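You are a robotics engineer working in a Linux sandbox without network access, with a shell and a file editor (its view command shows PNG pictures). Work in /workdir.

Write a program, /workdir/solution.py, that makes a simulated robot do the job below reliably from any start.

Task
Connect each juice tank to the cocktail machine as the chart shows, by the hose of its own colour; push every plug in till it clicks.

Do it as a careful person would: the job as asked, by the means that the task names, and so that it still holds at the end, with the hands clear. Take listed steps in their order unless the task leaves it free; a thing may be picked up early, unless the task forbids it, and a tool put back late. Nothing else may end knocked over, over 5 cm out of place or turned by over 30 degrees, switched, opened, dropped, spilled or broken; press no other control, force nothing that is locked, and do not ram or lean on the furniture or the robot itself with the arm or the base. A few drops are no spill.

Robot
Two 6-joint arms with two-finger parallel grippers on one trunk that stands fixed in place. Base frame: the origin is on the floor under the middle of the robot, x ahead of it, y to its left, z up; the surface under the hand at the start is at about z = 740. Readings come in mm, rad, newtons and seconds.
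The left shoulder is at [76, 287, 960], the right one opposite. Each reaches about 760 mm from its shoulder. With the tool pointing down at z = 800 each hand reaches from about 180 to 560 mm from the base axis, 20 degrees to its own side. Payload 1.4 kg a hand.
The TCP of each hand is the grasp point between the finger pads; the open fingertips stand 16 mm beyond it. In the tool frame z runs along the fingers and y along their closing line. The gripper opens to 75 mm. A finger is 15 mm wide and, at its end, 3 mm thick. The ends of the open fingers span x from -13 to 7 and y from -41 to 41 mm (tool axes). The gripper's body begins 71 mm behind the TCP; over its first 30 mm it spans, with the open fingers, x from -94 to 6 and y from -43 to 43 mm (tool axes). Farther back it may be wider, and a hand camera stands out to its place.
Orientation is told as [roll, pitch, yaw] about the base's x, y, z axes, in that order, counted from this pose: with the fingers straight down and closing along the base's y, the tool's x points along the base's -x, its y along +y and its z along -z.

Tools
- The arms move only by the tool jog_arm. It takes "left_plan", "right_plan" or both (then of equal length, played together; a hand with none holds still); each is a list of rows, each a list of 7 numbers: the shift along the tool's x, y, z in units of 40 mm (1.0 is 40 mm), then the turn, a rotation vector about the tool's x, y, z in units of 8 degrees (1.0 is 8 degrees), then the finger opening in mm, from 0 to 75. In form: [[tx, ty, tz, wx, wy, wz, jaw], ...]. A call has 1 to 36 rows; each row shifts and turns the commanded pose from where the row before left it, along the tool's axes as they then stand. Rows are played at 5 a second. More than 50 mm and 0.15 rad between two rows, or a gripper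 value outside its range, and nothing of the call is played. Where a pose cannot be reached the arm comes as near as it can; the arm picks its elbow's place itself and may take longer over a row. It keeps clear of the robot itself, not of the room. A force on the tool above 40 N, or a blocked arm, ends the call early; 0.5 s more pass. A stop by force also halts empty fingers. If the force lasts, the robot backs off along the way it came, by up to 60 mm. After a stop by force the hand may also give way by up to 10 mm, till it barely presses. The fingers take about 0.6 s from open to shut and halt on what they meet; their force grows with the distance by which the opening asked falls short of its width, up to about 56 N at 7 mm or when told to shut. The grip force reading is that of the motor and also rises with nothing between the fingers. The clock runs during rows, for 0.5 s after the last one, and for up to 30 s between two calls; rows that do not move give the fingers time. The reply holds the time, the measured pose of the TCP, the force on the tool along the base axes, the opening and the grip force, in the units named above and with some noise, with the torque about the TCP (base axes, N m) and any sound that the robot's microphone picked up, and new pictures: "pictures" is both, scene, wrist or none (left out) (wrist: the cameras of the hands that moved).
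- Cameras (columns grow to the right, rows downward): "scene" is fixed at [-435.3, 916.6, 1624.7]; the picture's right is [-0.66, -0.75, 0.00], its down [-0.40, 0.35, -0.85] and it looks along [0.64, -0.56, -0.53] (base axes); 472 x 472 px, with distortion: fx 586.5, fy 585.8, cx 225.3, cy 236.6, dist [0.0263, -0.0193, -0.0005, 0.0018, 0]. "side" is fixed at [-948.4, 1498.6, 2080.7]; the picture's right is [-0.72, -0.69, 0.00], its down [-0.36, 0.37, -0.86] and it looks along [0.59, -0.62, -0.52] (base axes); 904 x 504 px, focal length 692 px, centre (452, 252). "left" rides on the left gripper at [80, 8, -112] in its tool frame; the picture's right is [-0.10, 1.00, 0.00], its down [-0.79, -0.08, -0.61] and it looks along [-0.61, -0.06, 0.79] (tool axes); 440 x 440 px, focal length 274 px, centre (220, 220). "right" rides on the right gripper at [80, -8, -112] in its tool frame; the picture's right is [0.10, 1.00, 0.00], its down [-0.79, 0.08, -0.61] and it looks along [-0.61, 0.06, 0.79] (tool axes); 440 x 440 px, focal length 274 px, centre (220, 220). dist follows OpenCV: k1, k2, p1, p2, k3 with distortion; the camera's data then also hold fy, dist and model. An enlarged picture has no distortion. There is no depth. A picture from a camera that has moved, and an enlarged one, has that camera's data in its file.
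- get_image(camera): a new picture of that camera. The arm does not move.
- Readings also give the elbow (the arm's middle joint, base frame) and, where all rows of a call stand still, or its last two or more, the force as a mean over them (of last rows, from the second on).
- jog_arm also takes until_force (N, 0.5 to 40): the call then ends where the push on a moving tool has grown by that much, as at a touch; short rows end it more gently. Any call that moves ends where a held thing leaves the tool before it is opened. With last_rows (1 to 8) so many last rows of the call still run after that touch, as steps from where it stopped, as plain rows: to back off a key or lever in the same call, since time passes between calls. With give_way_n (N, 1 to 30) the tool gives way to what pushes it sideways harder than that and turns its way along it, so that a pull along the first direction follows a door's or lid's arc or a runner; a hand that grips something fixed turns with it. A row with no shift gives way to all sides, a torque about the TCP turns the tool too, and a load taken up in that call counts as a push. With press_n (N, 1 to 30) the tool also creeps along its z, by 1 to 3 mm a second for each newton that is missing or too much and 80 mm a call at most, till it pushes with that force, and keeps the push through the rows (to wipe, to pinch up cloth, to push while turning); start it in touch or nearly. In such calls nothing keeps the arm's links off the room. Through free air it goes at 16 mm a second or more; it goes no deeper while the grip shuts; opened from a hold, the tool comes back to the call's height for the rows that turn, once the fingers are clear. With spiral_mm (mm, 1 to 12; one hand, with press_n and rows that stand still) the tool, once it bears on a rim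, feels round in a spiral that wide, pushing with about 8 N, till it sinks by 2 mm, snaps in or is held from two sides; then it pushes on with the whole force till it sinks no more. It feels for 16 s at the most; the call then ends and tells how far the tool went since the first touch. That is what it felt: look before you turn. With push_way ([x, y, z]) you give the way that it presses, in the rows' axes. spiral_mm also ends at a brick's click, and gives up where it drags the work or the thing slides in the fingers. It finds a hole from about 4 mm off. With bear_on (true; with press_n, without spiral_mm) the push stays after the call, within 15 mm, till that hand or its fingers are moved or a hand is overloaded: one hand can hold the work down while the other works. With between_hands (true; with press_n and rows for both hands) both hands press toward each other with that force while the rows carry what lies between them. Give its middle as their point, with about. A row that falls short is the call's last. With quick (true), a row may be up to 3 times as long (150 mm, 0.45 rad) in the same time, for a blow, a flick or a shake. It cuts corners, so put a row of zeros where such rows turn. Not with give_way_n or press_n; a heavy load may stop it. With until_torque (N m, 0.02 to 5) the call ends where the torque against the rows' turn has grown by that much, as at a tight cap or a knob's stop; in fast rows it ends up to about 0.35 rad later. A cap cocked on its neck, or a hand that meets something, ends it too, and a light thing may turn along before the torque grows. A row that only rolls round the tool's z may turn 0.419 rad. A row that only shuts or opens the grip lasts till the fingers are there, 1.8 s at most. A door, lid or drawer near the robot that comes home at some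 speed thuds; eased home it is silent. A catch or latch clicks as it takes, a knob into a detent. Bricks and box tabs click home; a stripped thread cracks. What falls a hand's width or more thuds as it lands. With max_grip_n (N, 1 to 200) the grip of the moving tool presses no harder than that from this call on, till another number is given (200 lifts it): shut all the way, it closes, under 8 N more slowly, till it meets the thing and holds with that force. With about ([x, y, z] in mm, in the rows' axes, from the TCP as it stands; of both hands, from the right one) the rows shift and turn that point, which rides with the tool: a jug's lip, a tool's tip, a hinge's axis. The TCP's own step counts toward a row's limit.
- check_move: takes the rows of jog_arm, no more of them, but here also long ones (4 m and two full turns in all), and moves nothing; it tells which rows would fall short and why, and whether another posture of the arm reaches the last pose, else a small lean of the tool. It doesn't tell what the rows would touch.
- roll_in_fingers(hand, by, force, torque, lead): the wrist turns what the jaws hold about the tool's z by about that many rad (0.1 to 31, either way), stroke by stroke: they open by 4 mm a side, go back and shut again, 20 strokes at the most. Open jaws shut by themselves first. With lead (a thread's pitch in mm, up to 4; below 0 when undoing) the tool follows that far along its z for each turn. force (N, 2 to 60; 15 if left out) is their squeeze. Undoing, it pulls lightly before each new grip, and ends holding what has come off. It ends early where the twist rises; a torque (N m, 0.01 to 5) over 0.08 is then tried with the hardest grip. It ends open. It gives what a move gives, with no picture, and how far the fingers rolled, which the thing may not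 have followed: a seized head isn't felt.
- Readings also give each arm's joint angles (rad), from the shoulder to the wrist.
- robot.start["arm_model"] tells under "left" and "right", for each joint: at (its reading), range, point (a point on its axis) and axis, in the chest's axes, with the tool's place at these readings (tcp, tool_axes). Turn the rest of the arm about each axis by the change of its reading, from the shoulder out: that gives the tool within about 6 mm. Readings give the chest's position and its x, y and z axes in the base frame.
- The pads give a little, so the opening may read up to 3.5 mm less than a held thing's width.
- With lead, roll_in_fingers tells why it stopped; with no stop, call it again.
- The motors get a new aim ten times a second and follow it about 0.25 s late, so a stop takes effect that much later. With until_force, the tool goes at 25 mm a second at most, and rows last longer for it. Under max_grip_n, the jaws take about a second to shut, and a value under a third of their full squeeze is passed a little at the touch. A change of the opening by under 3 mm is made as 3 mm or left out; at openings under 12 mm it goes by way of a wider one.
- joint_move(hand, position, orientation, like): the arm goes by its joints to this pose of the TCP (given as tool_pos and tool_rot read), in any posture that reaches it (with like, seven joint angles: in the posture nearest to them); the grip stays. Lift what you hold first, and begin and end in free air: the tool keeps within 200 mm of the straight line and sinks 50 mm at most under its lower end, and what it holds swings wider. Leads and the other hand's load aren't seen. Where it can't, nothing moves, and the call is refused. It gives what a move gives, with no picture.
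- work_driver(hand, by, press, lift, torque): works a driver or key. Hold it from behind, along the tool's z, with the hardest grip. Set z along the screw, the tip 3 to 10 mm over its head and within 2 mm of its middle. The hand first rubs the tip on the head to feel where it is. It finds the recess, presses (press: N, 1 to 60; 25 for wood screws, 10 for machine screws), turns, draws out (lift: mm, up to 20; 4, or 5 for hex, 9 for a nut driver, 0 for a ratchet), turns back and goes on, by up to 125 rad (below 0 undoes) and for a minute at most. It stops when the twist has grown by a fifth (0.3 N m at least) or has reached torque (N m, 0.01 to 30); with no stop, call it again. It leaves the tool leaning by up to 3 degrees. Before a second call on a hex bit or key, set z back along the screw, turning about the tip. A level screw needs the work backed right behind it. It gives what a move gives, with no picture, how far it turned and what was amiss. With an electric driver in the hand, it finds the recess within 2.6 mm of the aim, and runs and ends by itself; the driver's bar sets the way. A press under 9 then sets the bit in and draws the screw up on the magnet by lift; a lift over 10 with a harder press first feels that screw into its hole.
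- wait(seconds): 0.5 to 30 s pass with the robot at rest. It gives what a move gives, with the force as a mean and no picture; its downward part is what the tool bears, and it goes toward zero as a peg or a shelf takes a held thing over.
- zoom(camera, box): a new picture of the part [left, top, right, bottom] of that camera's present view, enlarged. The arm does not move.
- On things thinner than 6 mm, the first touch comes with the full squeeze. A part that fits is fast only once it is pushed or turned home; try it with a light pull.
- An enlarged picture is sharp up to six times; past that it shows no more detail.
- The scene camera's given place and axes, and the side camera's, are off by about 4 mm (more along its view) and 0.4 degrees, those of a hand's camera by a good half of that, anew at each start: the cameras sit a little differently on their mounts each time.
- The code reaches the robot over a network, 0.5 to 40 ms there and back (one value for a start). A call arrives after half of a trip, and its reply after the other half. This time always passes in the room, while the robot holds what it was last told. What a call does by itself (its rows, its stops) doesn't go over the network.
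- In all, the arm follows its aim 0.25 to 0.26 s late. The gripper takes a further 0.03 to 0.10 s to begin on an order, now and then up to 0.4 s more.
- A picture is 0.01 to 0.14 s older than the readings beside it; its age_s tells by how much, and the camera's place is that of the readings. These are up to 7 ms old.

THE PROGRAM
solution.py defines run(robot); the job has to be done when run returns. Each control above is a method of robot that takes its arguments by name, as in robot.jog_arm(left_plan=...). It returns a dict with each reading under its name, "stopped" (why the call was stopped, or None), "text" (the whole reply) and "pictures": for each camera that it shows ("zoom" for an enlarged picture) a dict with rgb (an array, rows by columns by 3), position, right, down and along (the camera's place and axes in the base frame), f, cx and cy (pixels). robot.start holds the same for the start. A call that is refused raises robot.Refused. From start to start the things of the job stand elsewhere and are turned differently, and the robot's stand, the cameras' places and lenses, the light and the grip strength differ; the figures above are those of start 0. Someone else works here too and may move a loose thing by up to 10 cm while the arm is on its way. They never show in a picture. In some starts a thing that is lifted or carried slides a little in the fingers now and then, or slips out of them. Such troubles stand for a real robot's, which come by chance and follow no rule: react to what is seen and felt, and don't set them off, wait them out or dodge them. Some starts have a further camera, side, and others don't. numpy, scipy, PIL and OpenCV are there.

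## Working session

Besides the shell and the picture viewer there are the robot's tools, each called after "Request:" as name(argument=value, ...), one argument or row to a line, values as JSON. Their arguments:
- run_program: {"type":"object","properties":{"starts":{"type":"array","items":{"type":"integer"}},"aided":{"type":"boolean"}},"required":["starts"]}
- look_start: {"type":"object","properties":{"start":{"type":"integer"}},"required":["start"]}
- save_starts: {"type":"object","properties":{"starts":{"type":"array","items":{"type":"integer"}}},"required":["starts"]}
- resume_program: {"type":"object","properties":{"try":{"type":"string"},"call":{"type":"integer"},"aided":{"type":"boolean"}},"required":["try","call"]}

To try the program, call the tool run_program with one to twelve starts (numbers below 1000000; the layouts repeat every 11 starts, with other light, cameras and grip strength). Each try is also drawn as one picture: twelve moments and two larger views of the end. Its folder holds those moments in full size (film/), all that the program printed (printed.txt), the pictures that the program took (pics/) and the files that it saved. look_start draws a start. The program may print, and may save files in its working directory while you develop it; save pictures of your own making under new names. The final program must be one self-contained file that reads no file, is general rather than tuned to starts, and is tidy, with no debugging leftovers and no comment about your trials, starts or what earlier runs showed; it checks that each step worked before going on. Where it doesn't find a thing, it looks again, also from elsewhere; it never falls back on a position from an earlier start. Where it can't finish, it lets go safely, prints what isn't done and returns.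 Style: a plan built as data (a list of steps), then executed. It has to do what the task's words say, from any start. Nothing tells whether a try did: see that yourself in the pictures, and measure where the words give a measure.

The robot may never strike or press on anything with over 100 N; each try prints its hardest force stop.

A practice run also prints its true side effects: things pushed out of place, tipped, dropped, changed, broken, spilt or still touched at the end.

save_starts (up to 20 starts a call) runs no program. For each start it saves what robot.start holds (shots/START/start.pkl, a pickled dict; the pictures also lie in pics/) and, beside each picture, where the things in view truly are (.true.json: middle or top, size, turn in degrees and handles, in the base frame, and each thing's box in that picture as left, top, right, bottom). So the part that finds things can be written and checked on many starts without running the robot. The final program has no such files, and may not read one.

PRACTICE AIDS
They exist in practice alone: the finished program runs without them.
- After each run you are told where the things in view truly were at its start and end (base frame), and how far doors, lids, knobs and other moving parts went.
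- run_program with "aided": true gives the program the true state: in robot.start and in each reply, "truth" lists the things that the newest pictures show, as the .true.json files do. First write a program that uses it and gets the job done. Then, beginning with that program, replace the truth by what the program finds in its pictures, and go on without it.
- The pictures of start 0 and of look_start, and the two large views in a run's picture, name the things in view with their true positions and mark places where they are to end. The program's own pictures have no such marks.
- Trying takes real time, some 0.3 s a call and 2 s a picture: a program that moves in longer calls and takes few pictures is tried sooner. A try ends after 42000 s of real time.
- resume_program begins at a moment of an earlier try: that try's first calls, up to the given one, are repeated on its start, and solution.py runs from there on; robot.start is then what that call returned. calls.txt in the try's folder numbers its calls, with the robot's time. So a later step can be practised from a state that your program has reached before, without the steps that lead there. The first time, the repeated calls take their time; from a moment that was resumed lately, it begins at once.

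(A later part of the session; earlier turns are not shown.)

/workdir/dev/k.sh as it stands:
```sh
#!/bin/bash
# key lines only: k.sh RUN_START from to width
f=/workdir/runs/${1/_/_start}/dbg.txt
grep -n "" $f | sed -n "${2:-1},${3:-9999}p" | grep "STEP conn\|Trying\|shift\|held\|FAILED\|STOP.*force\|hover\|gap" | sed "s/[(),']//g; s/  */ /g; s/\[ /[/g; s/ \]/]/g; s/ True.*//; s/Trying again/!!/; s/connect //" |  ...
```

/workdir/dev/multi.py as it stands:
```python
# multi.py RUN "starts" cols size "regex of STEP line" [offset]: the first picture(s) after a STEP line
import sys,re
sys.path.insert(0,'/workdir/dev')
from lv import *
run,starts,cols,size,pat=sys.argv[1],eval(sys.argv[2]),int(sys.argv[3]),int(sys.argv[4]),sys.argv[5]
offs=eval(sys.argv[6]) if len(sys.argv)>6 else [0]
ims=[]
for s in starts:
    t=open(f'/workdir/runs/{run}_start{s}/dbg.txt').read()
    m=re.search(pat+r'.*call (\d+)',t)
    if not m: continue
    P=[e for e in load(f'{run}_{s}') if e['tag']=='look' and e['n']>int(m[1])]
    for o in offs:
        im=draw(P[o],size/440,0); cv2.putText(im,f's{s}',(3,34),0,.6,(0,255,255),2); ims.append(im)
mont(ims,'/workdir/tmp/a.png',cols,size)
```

Request:
run_program(
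  starts=[0,1,2,3,4,5,6,7,8,9,10],
  aided=true,
)

```text
start 0: the program ran to its end; ended at 1066 s after 810 calls; force stops 1, the hardest at 40 N; side effects: none; picture: runs/018_start0/film.png
truly, at the start (base frame, mm): green hose middle [289.0, 388.0, 744.0]; green hose plug middle [406.0, 392.0, 748.0], turned -103.0 degrees; green hose plug middle [393.0, 334.0, 748.0], turned -103.0 degrees; red hose middle [295.0, 146.0, 746.0]; red hose plug middle [394.0, 209.0, 748.0], turned -72.0 degrees; red hose plug middle [412.0, 150.0, 748.0], turned -74.0 degrees; orange hose middle [296.0, 66.0, 746.0]; orange hose plug middle [410.0, 44.0, 749.0], turned -115.0 degrees; orange hose plug middle [389.0, -6.0, 748.0], turned -114.0 degrees; yellow hose middle [275.0, -219.0, 751.0]; yellow hose plug middle [389.0, -182.0, 750.0], turned -55.0 degrees; yellow hose plug middle [343.0, -117.0, 748.0], turned -49.0 degrees; blue hose middle [262.0, -259.0, 744.0]; blue hose plug middle [378.0, -278.0, 748.0], turned -84.0 degrees; blue hose plug middle [372.0, -223.0, 749.0], turned -86.0 degrees; purple hose middle [258.0, -395.0, 744.0]
truly, at the end (base frame, mm): green hose middle [374.0, 219.0, 763.0]; green hose plug middle [476.0, 323.0, 780.0], turned -91.0 degrees; green hose plug middle [466.0, 86.0, 780.0], turned -93.0 degrees; red hose middle [376.0, 131.0, 761.0]; red hose plug middle [473.0, 243.0, 780.0], turned -91.0 degrees; red hose plug middle [463.0, -3.0, 780.0], turned -94.0 degrees; orange hose middle [395.0, 90.0, 771.0]; orange hose plug middle [469.0, 163.0, 780.0], turned -89.0 degrees; orange hose plug middle [461.0, -48.0, 780.0], turned -94.0 degrees; yellow hose middle [361.0, -82.0, 771.0]; yellow hose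 plug middle [454.0, -216.0, 780.0], turned -93.0 degrees; yellow hose plug middle [464.0, 41.0, 780.0], turned -92.0 degrees; blue hose middle [348.0, -189.0, 766.0]; blue hose plug middle [451.0, -296.0, 780.0], turned -93.0 degrees; blue hose plug middle [459.0, -94.0, 780.0], turned -92.0 degrees; purple hose middle [349.0, -252.0, 767.0]

start 1: the program ran to its end; ended at 1049 s after 790 calls; force stops 0; side effects: none; picture: runs/018_start1/film.png
truly, at the start (base frame, mm): green hose middle [253.0, 306.0, 744.0]; green hose plug middle [368.0, 330.0, 748.0], turned -93.0 degrees; green hose plug middle [365.0, 271.0, 748.0], turned -93.0 degrees; red hose middle [281.0, 180.0, 746.0]; red hose plug middle [389.0, 204.0, 748.0], turned -92.0 degrees; red hose plug middle [395.0, 182.0, 749.0], turned -76.0 degrees; orange hose middle [304.0, 89.0, 744.0]; orange hose plug middle [419.0, 105.0, 748.0], turned -97.0 degrees; orange hose plug middle [415.0, 48.0, 748.0], turned -96.0 degrees; yellow hose middle [329.0, 33.0, 751.0]; yellow hose plug middle [429.0, -19.0, 749.0], turned 54.0 degrees; yellow hose plug middle [428.0, 11.0, 750.0], turned 88.0 degrees; blue hose middle [269.0, -161.0, 744.0]; blue hose plug middle [373.0, -221.0, 748.0], turned -106.0 degrees; blue hose plug middle [380.0, -168.0, 748.0], turned -111.0 degrees; purple hose middle [281.0, -337.0, 744.0]
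truly, at the end (base frame, mm): green hose middle [385.0, 227.0, 766.0]; green hose plug middle [492.0, 337.0, 780.0], turned -92.0 degrees; green hose plug middle [481.0, 101.0, 780.0], turned -94.0 degrees; red hose middle [383.0, 140.0, 765.0]; red hose plug middle [488.0, 257.0, 780.0], turned -91.0 degrees; red hose plug middle [476.0, 11.0, 780.0], turned -94.0 degrees; orange hose middle [375.0, 76.0, 762.0]; orange hose plug middle [484.0, 177.0, 780.0], turned -91.0 degrees; orange hose plug middle [474.0, -34.0, 780.0], turned -94.0 degrees; yellow hose middle [378.0, -69.0, 763.0]; yellow hose plug middle [478.0, 55.0, 780.0], turned 89.0 degrees; yellow hose plug middle [465.0, -202.0, 780.0], turned 87.0 degrees; blue hose middle [348.0, -119.0, 757.0]; blue hose plug middle [439.0, -223.0, 749.0], turned -124.0 degrees; blue hose plug middle [472.0, -80.0, 780.0], turned -93.0 degrees; purple hose middle [363.0, -237.0, 759.0]
FAILED the blue plug isn't home in its tank
ABORTED at call 791

start 2: the program ran to its end; ended at 704 s after 571 calls; force stops 0; side effects: none; picture: runs/018_start2/film.png
truly, at the start (base frame, mm): green hose middle [250.0, 377.0, 747.0]; green hose plug middle [349.0, 350.0, 751.0], turned 85.0 degrees; green hose plug middle [340.0, 314.0, 749.0], turned 47.0 degrees; red hose middle [282.0, 221.0, 744.0]; red hose plug middle [391.0, 261.0, 748.0], turned -86.0 degrees; red hose plug middle [398.0, 201.0, 748.0], turned -84.0 degrees; orange hose middle [290.0, 88.0, 744.0]; orange hose plug middle [407.0, 84.0, 748.0], turned -107.0 degrees; orange hose plug middle [390.0, 27.0, 748.0], turned -107.0 degrees; yellow hose middle [258.0, -47.0, 744.0]; yellow hose plug middle [370.0, -81.0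, 748.0], turned -93.0 degrees; yellow hose plug middle [373.0, -22.0, 748.0], turned -93.0 degrees; blue hose middle [268.0, -178.0, 744.0]; blue hose plug middle [367.0, -242.0, 748.0], turned -108.0 degrees; blue hose plug middle [385.0, -185.0, 748.0], turned -108.0 degrees; purple hose middle [291.0, -418.0, 744.0]
truly, at the end (base frame, mm): green hose middle [362.0, 147.0, 779.0]; green hose plug middle [463.0, 129.0, 780.0], turned 91.0 degrees; green hose plug middle [454.0, 90.0, 780.0], turned 48.0 degrees; red hose middle [328.0, 63.0, 755.0]; red hose plug middle [399.0, 171.0, 749.0], turned -52.0 degrees; red hose plug middle [465.0, 39.0, 780.0], turned -89.0 degrees; orange hose middle [336.0, 15.0, 754.0]; orange hose plug middle [423.0, 98.0, 748.0], turned -66.0 degrees; orange hose plug middle [466.0, -6.0, 780.0], turned -89.0 degrees; yellow hose middle [271.0, -78.0, 746.0]; yellow hose plug middle [384.0, -98.0, 749.0], turned -88.0 degrees; yellow hose plug middle [384.0, -60.0, 748.0], turned -94.0 degrees; blue hose middle [268.0, -178.0, 744.0]; blue hose plug middle [367.0, -242.0, 748.0], turned -108.0 degrees; blue hose plug middle [385.0, -185.0, 749.0], turned -108.0 degrees; purple hose middle [291.0, -418.0, 744.0]
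FAILED the green plug isn't home in its tank
ABORTED at call 572

start 3: the program ran to its end; ended at 1416 s after 1162 calls; force stops 0; side effects: none; picture: runs/018_start3/film.png
truly, at the start (base frame, mm): green hose middle [297.0, 370.0, 744.0]; green hose plug middle [403.0, 420.0, 748.0], turned -79.0 degrees; green hose plug middle [414.0, 361.0, 748.0], turned -79.0 degrees; red hose middle [277.0, 157.0, 744.0]; red hose plug middle [375.0, 221.0, 748.0], turned -72.0 degrees; red hose plug middle [394.0, 164.0, 748.0], turned -72.0 degrees; orange hose middle [301.0, 19.0, 744.0]; orange hose plug middle [397.0, 87.0, 748.0], turned -70.0 degrees; orange hose plug middle [418.0, 31.0, 748.0], turned -70.0 degrees; yellow hose middle [281.0, -97.0, 744.0]; yellow hose plug middle [398.0, -103.0, 748.0], turned -79.0 degrees; yellow hose plug middle [387.0, -45.0, 748.0], turned -79.0 degrees; blue hose middle [286.0, -235.0, 746.0]; blue hose plug middle [363.0, -153.0, 749.0], turned -28.0 degrees; blue hose plug middle [338.0, -136.0, 748.0], turned -43.0 degrees; purple hose middle [284.0, -269.0, 746.0]
truly, at the end (base frame, mm): green hose middle [359.0, 258.0, 767.0]; green hose plug middle [459.0, 374.0, 780.0], turned -88.0 degrees; green hose plug middle [461.0, 137.0, 780.0], turned -91.0 degrees; red hose middle [362.0, 171.0, 765.0]; red hose plug middle [460.0, 294.0, 780.0], turned -88.0 degrees; red hose plug middle [462.0, 47.0, 780.0], turned -91.0 degrees; orange hose middle [357.0, 106.0, 762.0]; orange hose plug middle [460.0, 214.0, 780.0], turned -88.0 degrees; orange hose plug middle [463.0, 2.0, 780.0], turned -90.0 degrees; yellow hose middle [365.0, -36.0, 764.0]; yellow hose plug middle [465.0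, -165.0, 780.0], turned -91.0 degrees; yellow hose plug middle [462.0, 91.0, 780.0], turned -88.0 degrees; blue hose middle [339.0, -76.0, 760.0]; blue hose plug middle [426.0, -80.0, 789.0], turned -65.0 degrees; blue hose plug middle [463.0, -43.0, 780.0], turned -89.0 degrees; purple hose middle [363.0, -204.0, 766.0]
FAILED the blue plug isn't home in its tank
ABORTED at call 1163

start 4: the program ran to its end; ended at 1179 s after 946 calls; force stops 0; side effects: none; picture: runs/018_start4/film.png
truly, at the start (base frame, mm): green hose middle [276.0, 410.0, 744.0]; green hose plug middle [394.0, 403.0, 748.0], turned -108.0 degrees; green hose plug middle [375.0, 346.0, 748.0], turned -108.0 degrees; red hose middle [276.0, 170.0, 744.0]; red hose plug middle [381.0, 222.0, 748.0], turned -78.0 degrees; red hose plug middle [393.0, 164.0, 748.0], turned -78.0 degrees; orange hose middle [238.0, 43.0, 744.0]; orange hose plug middle [350.0, 79.0, 748.0], turned -87.0 degrees; orange hose plug middle [353.0, 20.0, 748.0], turned -87.0 degrees; yellow hose middle [285.0, -116.0, 751.0]; yellow hose plug middle [393.0, -80.0, 749.0], turned -58.0 degrees; yellow hose plug middle [375.0, -44.0, 749.0], turned -65.0 degrees; blue hose middle [294.0, -150.0, 756.0]; blue hose plug middle [414.0, -183.0, 749.0], turned -94.0 degrees; blue hose plug middle [402.0, -115.0, 750.0], turned -90.0 degrees; purple hose middle [292.0, -212.0, 749.0]
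truly, at the end (base frame, mm): green hose middle [349.0, 259.0, 766.0]; green hose plug middle [446.0, 377.0, 780.0], turned -87.0 degrees; green hose plug middle [454.0, 141.0, 780.0], turned -89.0 degrees; red hose middle [354.0, 171.0, 764.0]; red hose plug middle [449.0, 297.0, 780.0], turned -86.0 degrees; red hose plug middle [458.0, 51.0, 780.0], turned -89.0 degrees; orange hose middle [351.0, 107.0, 761.0]; orange hose plug middle [452.0, 217.0, 780.0], turned -87.0 degrees; orange hose plug middle [459.0, 5.0, 780.0], turned -89.0 degrees; yellow hose middle [363.0, -35.0, 764.0]; yellow hose plug middle [465.0, -162.0, 780.0], turned -89.0 degrees; yellow hose plug middle [456.0, 95.0, 780.0], turned -87.0 degrees; blue hose middle [338.0, -75.0, 761.0]; blue hose plug middle [427.0, -77.0, 790.0], turned -65.0 degrees; blue hose plug middle [461.0, -40.0, 780.0], turned -88.0 degrees; purple hose middle [364.0, -203.0, 767.0]
FAILED the blue plug isn't home in its tank
ABORTED at call 947

start 5: the program ran to its end; ended at 990 s after 756 calls; force stops 0; side effects: none; picture: runs/018_start5/film.png
truly, at the start (base frame, mm): green hose middle [288.0, 340.0, 744.0]; green hose plug middle [400.0, 375.0, 748.0], turned -87.0 degrees; green hose plug middle [402.0, 316.0, 748.0], turned -87.0 degrees; red hose middle [301.0, 218.0, 746.0]; red hose plug middle [413.0, 268.0, 748.0], turned -78.0 degrees; red hose plug middle [412.0, 214.0, 749.0], turned -76.0 degrees; orange hose middle [297.0, 127.0, 747.0]; orange hose plug middle [411.0, 119.0, 748.0], turned -108.0 degrees; orange hose plug middle [402.0, 73.0, 748.0], turned -105.0 degrees; yellow hose middle [260.0, -11.0, 744.0]; yellow hose plug middle [357.0,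 -78.0, 748.0], turned -110.0 degrees; yellow hose plug middle [377.0, -21.0, 748.0], turned -110.0 degrees; blue hose middle [298.0, -201.0, 744.0]; blue hose plug middle [403.0, -252.0, 748.0], turned -101.0 degrees; blue hose plug middle [415.0, -194.0, 748.0], turned -101.0 degrees; purple hose middle [254.0, -324.0, 744.0]
truly, at the end (base frame, mm): green hose middle [368.0, 200.0, 764.0]; green hose plug middle [476.0, 312.0, 780.0], turned -92.0 degrees; green hose plug middle [462.0, 76.0, 780.0], turned -95.0 degrees; red hose middle [365.0, 113.0, 761.0]; red hose plug middle [471.0, 232.0, 780.0], turned -92.0 degrees; red hose plug middle [457.0, -14.0, 780.0], turned -95.0 degrees; orange hose middle [355.0, 54.0, 765.0]; orange hose plug middle [466.0, 152.0, 780.0], turned -92.0 degrees; orange hose plug middle [454.0, -59.0, 780.0], turned -94.0 degrees; yellow hose middle [354.0, -92.0, 766.0]; yellow hose plug middle [444.0, -226.0, 780.0], turned -94.0 degrees; yellow hose plug middle [459.0, 30.0, 780.0], turned -92.0 degrees; blue hose middle [339.0, -197.0, 765.0]; blue hose plug middle [440.0, -306.0, 780.0], turned -94.0 degrees; blue hose plug middle [452.0, -104.0, 780.0], turned -93.0 degrees; purple hose middle [339.0, -261.0, 766.0]

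start 6: the program ran to its end; ended at 908 s after 630 calls; force stops 0; side effects: none; picture: runs/018_start6/film.png
truly, at the start (base frame, mm): green hose middle [303.0, 379.0, 744.0]; green hose plug middle [421.0, 383.0, 748.0], turned -103.0 degrees; green hose plug middle [407.0, 325.0, 748.0], turned -103.0 degrees; red hose middle [312.0, 216.0, 744.0]; red hose plug middle [418.0, 266.0, 748.0], turned -80.0 degrees; red hose plug middle [429.0, 207.0, 748.0], turned -80.0 degrees; orange hose middle [291.0, 37.0, 744.0]; orange hose plug middle [400.0, 90.0, 748.0], turned -78.0 degrees; orange hose plug middle [404.0, 32.0, 748.0], turned -76.0 degrees; yellow hose middle [337.0, -89.0, 752.0]; yellow hose plug middle [415.0, 6.0, 749.0], turned -23.0 degrees; yellow hose plug middle [322.0, 36.0, 749.0], turned -9.0 degrees; blue hose middle [265.0, -127.0, 744.0]; blue hose plug middle [377.0, -171.0, 748.0], turned -98.0 degrees; blue hose plug middle [378.0, -111.0, 748.0], turned -98.0 degrees; purple hose middle [255.0, -334.0, 744.0]
truly, at the end (base frame, mm): green hose middle [361.0, 239.0, 764.0]; green hose plug middle [462.0, 355.0, 780.0], turned -89.0 degrees; green hose plug middle [462.0, 119.0, 780.0], turned -92.0 degrees; red hose middle [362.0, 152.0, 763.0]; red hose plug middle [462.0, 275.0, 780.0], turned -89.0 degrees; red hose plug middle [462.0, 29.0, 780.0], turned -92.0 degrees; orange hose middle [359.0, 83.0, 761.0]; orange hose plug middle [462.0, 195.0, 780.0], turned -89.0 degrees; orange hose plug middle [461.0, -17.0, 780.0], turned -89.0 degrees; yellow hose middle [339.0, 40.0, 757.0]; yellow hose plug middle [441.0, -33.0, 749.0], turned -108.0 degrees; yellow hose plug middle [462.0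, 73.0, 780.0], turned -90.0 degrees; blue hose middle [282.0, -234.0, 744.0]; blue hose plug middle [391.0, -259.0, 749.0], turned -90.0 degrees; blue hose plug middle [395.0, -231.0, 748.0], turned -101.0 degrees; purple hose middle [261.0, -337.0, 744.0]
FAILED the yellow plug isn't home in its tank
ABORTED at call 631

start 7: the program ran to its end; ended at 1088 s after 863 calls; force stops 0; side effects: none; picture: runs/018_start7/film.png
truly, at the start (base frame, mm): green hose middle [243.0, 422.0, 744.0]; green hose plug middle [349.0, 373.0, 748.0], turned -129.0 degrees; green hose plug middle [312.0, 328.0, 748.0], turned -129.0 degrees; red hose middle [327.0, 254.0, 744.0]; red hose plug middle [443.0, 272.0, 748.0], turned -96.0 degrees; red hose plug middle [437.0, 213.0, 748.0], turned -96.0 degrees; orange hose middle [256.0, 79.0, 744.0]; orange hose plug middle [362.0, 131.0, 748.0], turned -79.0 degrees; orange hose plug middle [373.0, 73.0, 748.0], turned -79.0 degrees; yellow hose middle [313.0, -108.0, 744.0]; yellow hose plug middle [436.0, -106.0, 748.0], turned -60.0 degrees; yellow hose plug middle [406.0, -54.0, 748.0], turned -60.0 degrees; blue hose middle [251.0, -202.0, 744.0]; blue hose plug middle [364.0, -236.0, 749.0], turned -92.0 degrees; blue hose plug middle [364.0, -169.0, 748.0], turned -88.0 degrees; purple hose middle [282.0, -260.0, 746.0]
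truly, at the end (base frame, mm): green hose middle [374.0, 250.0, 766.0]; green hose plug middle [474.0, 366.0, 780.0], turned -88.0 degrees; green hose plug middle [476.0, 130.0, 780.0], turned -91.0 degrees; red hose middle [377.0, 163.0, 764.0]; red hose plug middle [475.0, 286.0, 780.0], turned -88.0 degrees; red hose plug middle [477.0, 40.0, 780.0], turned -91.0 degrees; orange hose middle [373.0, 98.0, 761.0]; orange hose plug middle [476.0, 206.0, 780.0], turned -88.0 degrees; orange hose plug middle [478.0, -5.0, 780.0], turned -90.0 degrees; yellow hose middle [380.0, -36.0, 766.0]; yellow hose plug middle [479.0, -173.0, 780.0], turned -91.0 degrees; yellow hose plug middle [477.0, 84.0, 780.0], turned -88.0 degrees; blue hose middle [353.0, -83.0, 761.0]; blue hose plug middle [440.0, -87.0, 789.0], turned -66.0 degrees; blue hose plug middle [478.0, -51.0, 780.0], turned -90.0 degrees; purple hose middle [377.0, -211.0, 767.0]
FAILED the blue plug isn't home in its tank
ABORTED at call 864

start 8: the program ran to its end; ended at 622 s after 456 calls; force stops 0; side effects: none; picture: runs/018_start8/film.png
truly, at the start (base frame, mm): green hose middle [268.0, 338.0, 744.0]; green hose plug middle [365.0, 404.0, 748.0], turned -71.0 degrees; green hose plug middle [385.0, 347.0, 748.0], turned -71.0 degrees; red hose middle [309.0, 217.0, 747.0]; red hose plug middle [415.0, 252.0, 749.0], turned 116.0 degrees; red hose plug middle [408.0, 209.0, 751.0], turned 75.0 degrees; orange hose middle [273.0, 101.0, 744.0]; orange hose plug middle [391.0, 98.0, 748.0], turned -106.0 degrees; orange hose plug middle [375.0, 41.0, 748.0], turned -106.0 degrees; yellow hose middle [270.0, -71.0, 744.0]; yellow hose plug middle [385.0, -92.0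, 748.0], turned -85.0 degrees; yellow hose plug middle [381.0, -32.0, 748.0], turned -86.0 degrees; blue hose middle [239.0, -248.0, 744.0]; blue hose plug middle [356.0, -257.0, 748.0], turned -80.0 degrees; blue hose plug middle [345.0, -198.0, 748.0], turned -80.0 degrees; purple hose middle [315.0, -260.0, 746.0]
truly, at the end (base frame, mm): green hose middle [343.0, 230.0, 759.0]; green hose plug middle [436.0, 353.0, 780.0], turned -86.0 degrees; green hose plug middle [448.0, 117.0, 780.0], turned -89.0 degrees; red hose middle [326.0, 51.0, 758.0]; red hose plug middle [453.0, 26.0, 780.0], turned 93.0 degrees; red hose plug middle [415.0, 141.0, 749.0], turned 115.0 degrees; orange hose middle [329.0, 0.0, 754.0]; orange hose plug middle [421.0, 78.0, 749.0], turned -67.0 degrees; orange hose plug middle [456.0, -19.0, 780.0], turned -87.0 degrees; yellow hose middle [272.0, -98.0, 744.0]; yellow hose plug middle [384.0, -112.0, 749.0], turned -84.0 degrees; yellow hose plug middle [385.0, -70.0, 748.0], turned -89.0 degrees; blue hose middle [239.0, -248.0, 744.0]; blue hose plug middle [356.0, -257.0, 748.0], turned -80.0 degrees; blue hose plug middle [345.0, -198.0, 748.0], turned -80.0 degrees; purple hose middle [315.0, -260.0, 746.0]
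FAILED the red plug isn't home in its tank
ABORTED at call 457

start 9: the program ran to its end; ended at 899 s after 683 calls; force stops 0; side effects: none; picture: runs/018_start9/film.png
truly, at the start (base frame, mm): green hose middle [297.0, 311.0, 744.0]; green hose plug middle [396.0, 375.0, 748.0], turned -71.0 degrees; green hose plug middle [414.0, 318.0, 748.0], turned -73.0 degrees; red hose middle [305.0, 216.0, 747.0]; red hose plug middle [413.0, 192.0, 748.0], turned -117.0 degrees; red hose plug middle [408.0, 171.0, 748.0], turned -100.0 degrees; orange hose middle [253.0, 73.0, 744.0]; orange hose plug middle [370.0, 83.0, 748.0], turned -100.0 degrees; orange hose plug middle [360.0, 24.0, 748.0], turned -100.0 degrees; yellow hose middle [252.0, -139.0, 746.0]; yellow hose plug middle [363.0, -151.0, 749.0], turned -81.0 degrees; yellow hose plug middle [365.0, -106.0, 748.0], turned -88.0 degrees; blue hose middle [278.0, -180.0, 744.0]; blue hose plug middle [367.0, -253.0, 748.0], turned -112.0 degrees; blue hose plug middle [396.0, -200.0, 748.0], turned -115.0 degrees; purple hose middle [276.0, -448.0, 744.0]
truly, at the end (base frame, mm): green hose middle [358.0, 203.0, 766.0]; green hose plug middle [464.0, 313.0, 780.0], turned -91.0 degrees; green hose plug middle [453.0, 77.0, 780.0], turned -94.0 degrees; red hose middle [356.0, 116.0, 764.0]; red hose plug middle [461.0, 233.0, 780.0], turned -91.0 degrees; red hose plug middle [449.0, -13.0, 780.0], turned -94.0 degrees; orange hose middle [348.0, 51.0, 761.0]; orange hose plug middle [457.0, 153.0, 780.0], turned -92.0 degrees; orange hose plug middle [447.0, -58.0, 780.0], turned -93.0 degrees; yellow hose middle [347.0, -92.0, 766.0]; yellow hose plug middle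 [440.0, -226.0, 780.0], turned -94.0 degrees; yellow hose plug middle [451.0, 31.0, 780.0], turned -92.0 degrees; blue hose middle [334.0, -198.0, 764.0]; blue hose plug middle [436.0, -306.0, 780.0], turned -93.0 degrees; blue hose plug middle [445.0, -104.0, 780.0], turned -92.0 degrees; purple hose middle [335.0, -261.0, 766.0]

start 10: the program ran to its end; ended at 903 s after 697 calls; force stops 0; side effects: none; picture: runs/018_start10/film.png
truly, at the start (base frame, mm): green hose middle [300.0, 393.0, 744.0]; green hose plug middle [416.0, 376.0, 748.0], turned -113.0 degrees; green hose plug middle [392.0, 321.0, 748.0], turned -113.0 degrees; red hose middle [305.0, 185.0, 744.0]; red hose plug middle [395.0, 261.0, 748.0], turned -65.0 degrees; red hose plug middle [421.0, 206.0, 748.0], turned -66.0 degrees; orange hose middle [322.0, 67.0, 747.0]; orange hose plug middle [429.0, 106.0, 748.0], turned 117.0 degrees; orange hose plug middle [419.0, 58.0, 751.0], turned 75.0 degrees; yellow hose middle [295.0, -136.0, 744.0]; yellow hose plug middle [402.0, -98.0, 748.0], turned -56.0 degrees; yellow hose plug middle [382.0, -55.0, 748.0], turned -60.0 degrees; blue hose middle [292.0, -243.0, 749.0]; blue hose plug middle [411.0, -237.0, 749.0], turned -73.0 degrees; blue hose plug middle [397.0, -189.0, 748.0], turned -78.0 degrees; purple hose middle [237.0, -279.0, 744.0]
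truly, at the end (base frame, mm): green hose middle [375.0, 245.0, 765.0]; green hose plug middle [478.0, 359.0, 780.0], turned -89.0 degrees; green hose plug middle [475.0, 122.0, 780.0], turned -92.0 degrees; red hose middle [376.0, 157.0, 764.0]; red hose plug middle [477.0, 279.0, 780.0], turned -89.0 degrees; red hose plug middle [474.0, 32.0, 780.0], turned -92.0 degrees; orange hose middle [371.0, 93.0, 765.0]; orange hose plug middle [473.0, -13.0, 780.0], turned 88.0 degrees; orange hose plug middle [476.0, 199.0, 780.0], turned 90.0 degrees; yellow hose middle [374.0, -49.0, 768.0]; yellow hose plug middle [471.0, -180.0, 780.0], turned -92.0 degrees; yellow hose plug middle [475.0, 76.0, 780.0], turned -90.0 degrees; blue hose middle [362.0, -158.0, 766.0]; blue hose plug middle [470.0, -261.0, 780.0], turned -91.0 degrees; blue hose plug middle [473.0, -58.0, 780.0], turned -90.0 degrees; purple hose middle [367.0, -219.0, 769.0]
```

```bash
cd /workdir && sed -i 's/grep "STEP conn\\|/grep "STEP c\\|sweep\\|/' dev/k.sh && for s in 1 3 4 7; do echo "=== $s"; n=$(grep -n "STEP connect \['blue', 7" runs/018_start$s/dbg.txt | head -1 | cut -d: -f1); dev/k.sh 018_$s $n 9999 110; done
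```

```text
=== 1
190:STEP [blue 7] call 459
194: hover [-98.07 -240.15 8.76] 0 0 0.94
198: held [-0.01 0.29 0.85 -0.78 -0.04] 0.8
205: gap 7 0.81 [0.07 -0.06 0.07] 1.0
206:STEP clear [blue 142 999] call 496
208:STEP [purple 8] call 499
212: hover [-93.65 -236.5 8.51] 27 -1 0.73
216: held [-0.81 0.54 -1.08 -11.73 0.2] 0.67
218:!!: the purple plug doesnt sit well in the fingers.
222: hover [-71.47 -151.49 27.9] 6 6 0.88
226: held [-0.1 0.47 1.17 -0.22 0.18] 0.8
233: gap 8 0.81 [0.32 -0.09 0.04] 1.0
234:STEP [purple 11] call 560
238: hover [-64.55 -241.3 8.78] -30 1 0.91
242: held [0.09 0.47 0.56 0.03 -0.47] 0.87
246: held [-0.38 -0.19 0.66 -3.58 0.46] 0.73
253: gap 11 0.79 [0.47 1.02 0.05] 0.75
254:STEP [blue 10] call 612
260: sweep blue [-27. -184.] -45
267: sweep blue [-30. -196.] -30
273: shift blue [-29. -195.] -30 to [-55. -195.]
274: hover [-29.68 -195.92 9.37] -25 -2 0.76
277:!!: the fingers didnt close on the plug.
283: sweep blue [-29. -188.] -40
288: sweep blue [-32. -201.] -25
292: shift blue [-32. -201.] -29 to [-55. -201.]
293: hover [-31.72 -201.12 9.27] -27 -4 0.7
297: STOP stopped in row 14 right hand: the held thing left the tool; the commanded pose is now the measured o
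298:!!: the right arm was stopped on its way.
304: sweep blue [-28. -188.] -40
309: sweep blue [-34. -205.] -25
313: shift blue [-33. -209.] -30 to [-55. -209.]
314: hover [-32.93 -209.85 8.93] -29 -1 0.48
322: sweep blue [-38. -205.] -25
324:FAILED the blue plug isnt home in its tank
=== 3
190:STEP [blue 7] call 460
194: hover [-98.76 -239.79 8.9] 8 1 0.85
198: held [0.16 -0.2 0.59 -0.12 0.32] 0.87
205: gap 7 0.81 [0.1 -0.16 0.06] 1.0
206:STEP clear [blue 142 999] call 497
208:STEP [purple 8] call 500
212: hover [-62.99 -319.93 8.91] -60 1 0.91
216: held [-0.05 -0.16 0.69 0.12 0.21] 0.87
223: gap 8 0.81 [0.08 -0.22 0.05] 1.0
224:STEP [purple 11] call 536
228: hover [-119.86 -268.35 8.85] -57 1 0.91
232: held [-0.04 -0.49 0.73 0.36 0.45] 0.73
236: held [-0.18 0.14 0.03 -1.01 -0.15] 0.73
243: gap 11 0.77 [0.36 0.68 0.05] 0.85
244:STEP [blue 10] call 588
255: shift blue [-25. -81.] -154 to [-55. -81.]
256:!!: the blue plug lies out of reach.
267: shift blue [-25. -81.] -152 to [-55. -81.]
268:!!: the blue plug lies out of reach.
278: shift blue [-25. -81.] -152 to [-55. -81.]
279:!!: the blue plug lies out of reach.
290: shift blue [-25. -81.] -151 to [-55. -81.]
291:!!: the blue plug lies out of reach.
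302: shift blue [-25. -81.] -152 to [-55. -81.]
303:!!: the blue plug lies out of reach.
313: shift blue [-25. -81.] -152 to [-55. -81.]
314:!!: the blue plug lies out of reach.
325: shift blue [-25. -81.] -152 to [-55. -81.]
326:!!: the blue plug lies out of reach.
337: shift blue [-25. -81.] -152 to [-55. -81.]
338:!!: the blue plug lies out of reach.
348: shift blue [-25. -81.] -152 to [-55. -81.]
349:!!: the blue plug lies out of reach.
360: shift blue [-25. -81.] -153 to [-55. -81.]
361:!!: the blue plug lies out of reach.
362:FAILED the blue plug isnt home in its tank
=== 4
198:STEP [blue 7] call 477
202: hover [-97.15 -236.68 8.83] -7 1 0.88
206: held [-0.28 0.11 0.53 0.24 0.3] 0.87
213: gap 7 0.81 [0.1 -0.04 0.07] 1.0
214:STEP clear [blue 142 999] call 514
216:STEP [purple 8] call 517
220: sweep purple [-63. -307.] -15
225: hover [-67.6 -333.89 9.26] -56 1 0.85
229: held [-0.17 0.08 0.11 -0.04 0.02] 0.73
236: gap 8 0.81 [0.2 -0.11 0.07] 1.0
237:STEP [purple 11] call 564
241: hover [-111.64 -268.49 9.09] -54 1 0.88
245: held [0.02 0.08 0.22 0.66 -0.03] 0.73
252: gap 11 0.76 [0.49 0.66 0.06] 0.85
253:STEP [blue 10] call 603
259: shift blue [-22. -80.] -152 to [-55. -80.]
260:!!: the blue plug lies out of reach.
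266: shift blue [-21. -78.] -154 to [-55. -78.]
267:!!: the blue plug lies out of reach.
277: shift blue [-22. -79.] -154 to [-55. -79.]
278:!!: the blue plug lies out of reach.
289: shift blue [-22. -78.] -155 to [-55. -78.]
290:!!: the blue plug lies out of reach.
296: shift blue [-22. -80.] -154 to [-55. -80.]
297:!!: the blue plug lies out of reach.
302: shift blue [-23. -81.] -153 to [-55. -81.]
303:!!: the blue plug lies out of reach.
309: shift blue [-22. -78.] -153 to [-55. -78.]
310:!!: the blue plug lies out of reach.
316: shift blue [-22. -79.] -152 to [-55. -79.]
317:!!: the blue plug lies out of reach.
322: shift blue [-22. -78.] -154 to [-55. -78.]
323:!!: the blue plug lies out of reach.
334: shift blue [-22. -79.] -153 to [-55. -79.]
335:!!: the blue plug lies out of reach.
336:FAILED the blue plug isnt home in its tank
=== 7
201:STEP [blue 7] call 498
205: hover [-103.71 -237.9 8.82] -8 1 0.82
209: held [-0.45 0.15 0.18 -0.09 -0.06] 0.93
216: gap 7 0.8 [0.15 -0.14 0.07] 1.0
217:STEP clear [blue 142 999] call 541
219:STEP [purple 8] call 544
223: hover [-69.33 -322.43 8.94] -54 1 0.88
227: held [-0.22 0.15 0.22 0.23 -0.5] 0.93
234: gap 8 0.81 [0.16 -0.19 0.05] 1.0
235:STEP [purple 11] call 581
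239: hover [-116.89 -266.73 9.08] -54 1 0.85
243: held [0. 0.09 0.51 0.47 0.16] 0.8
250: gap 11 0.76 [0.47 0.69 0.05] 0.85
251:STEP [blue 10] call 619
257: shift blue [-28. -81.] -152 to [-55. -81.]
258:!!: the blue plug lies out of reach.
264: shift blue [-27. -81.] -152 to [-55. -81.]
265:!!: the blue plug lies out of reach.
270: shift blue [-27. -80.] -156 to [-55. -74.]
271:!!: the blue plug lies out of reach.
277: shift blue [-26. -82.] -156 to [-55. -82.]
278:!!: the blue plug lies out of reach.
284: shift blue [-27. -79.] -151 to [-55. -79.]
285:!!: the blue plug lies out of reach.
290: shift blue [-27. -80.] -151 to [-75. -56.]
291:!!: the blue plug lies out of reach.
297: shift blue [-27. -80.] -151 to [-55. -80.]
298:!!: the blue plug lies out of reach.
304: shift blue [-27. -80.] -152 to [-55. -80.]
305:!!: the blue plug lies out of reach.
310: shift blue [-26. -81.] -156 to [-55. -81.]
311:!!: the blue plug lies out of reach.
317: shift blue [-27. -80.] -151 to [-55. -74.]
318:!!: the blue plug lies out of reach.
319:FAILED the blue plug isnt home in its tank
```

```bash
cd /workdir && python3 dev/multi.py 018 "[0,1,3,4,5,7,9,10]" 4 440 "STEP connect \['blue', 10" "[1]"
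```

```text
(no output)
```

View /workdir/tmp/a.png

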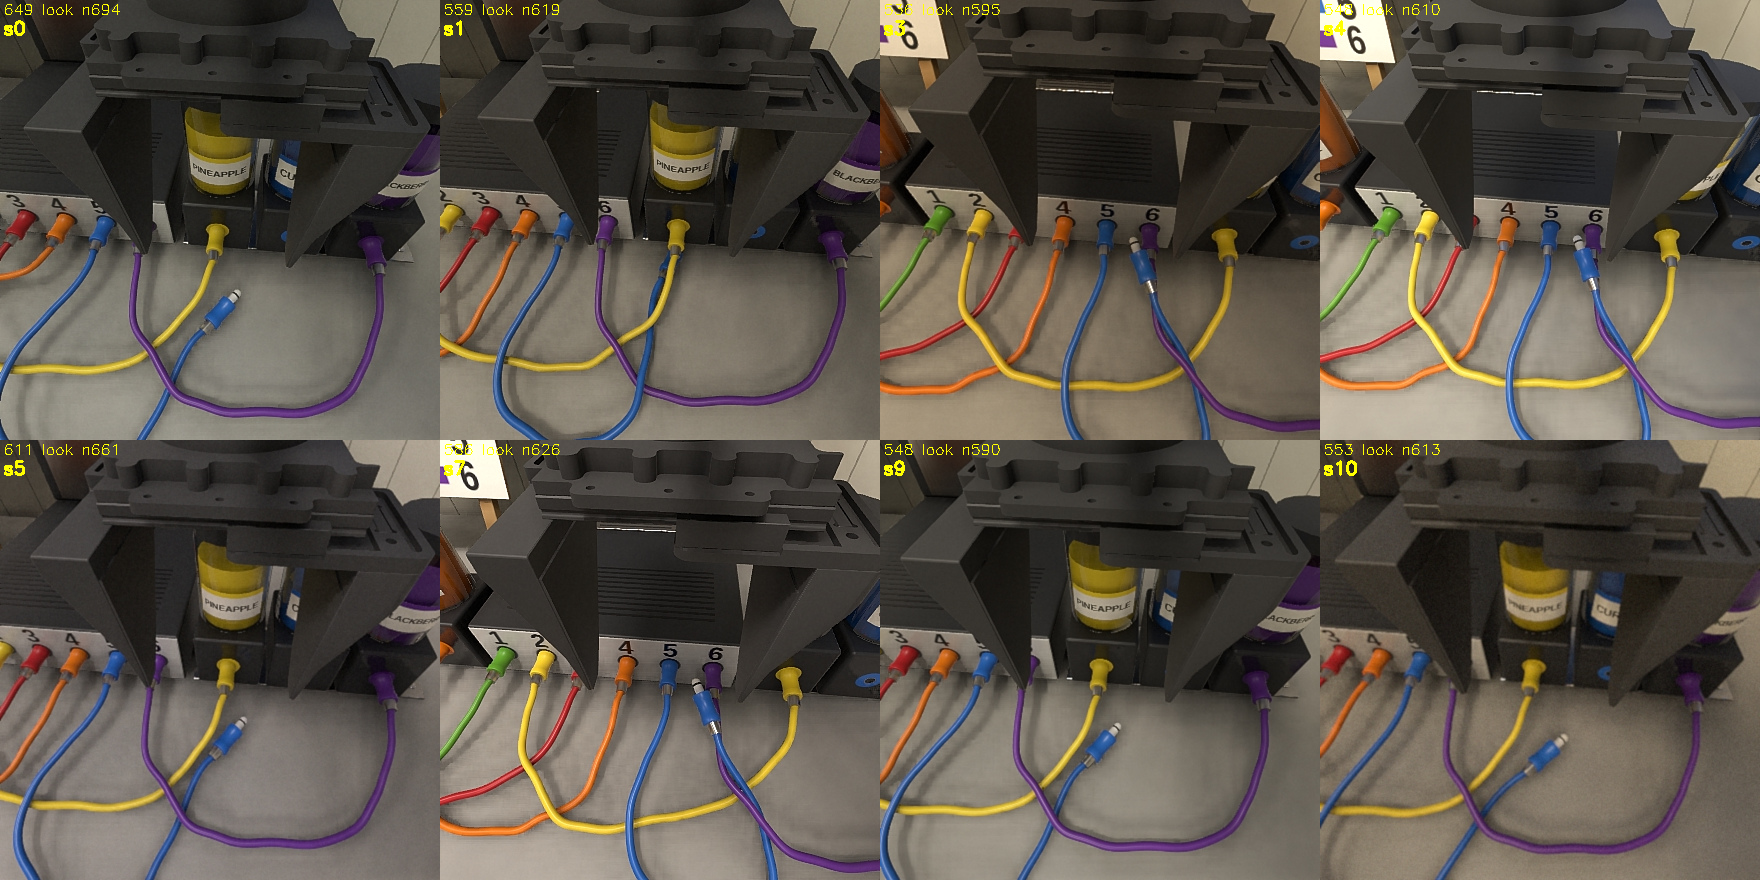

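```bash
cd /workdir && python3 dev/multi.py 018 "[0,1,3,4,5,7,9,10]" 4 440 "STEP connect \['purple', 8" "[1]" && cp tmp/a.png tmp/b.png && python3 dev/multi.py 018 "[0,1,3,4,5,7,9,10]" 4 440 "STEP connect \['blue', 7" "[1]"
```

```text
(no output)
```

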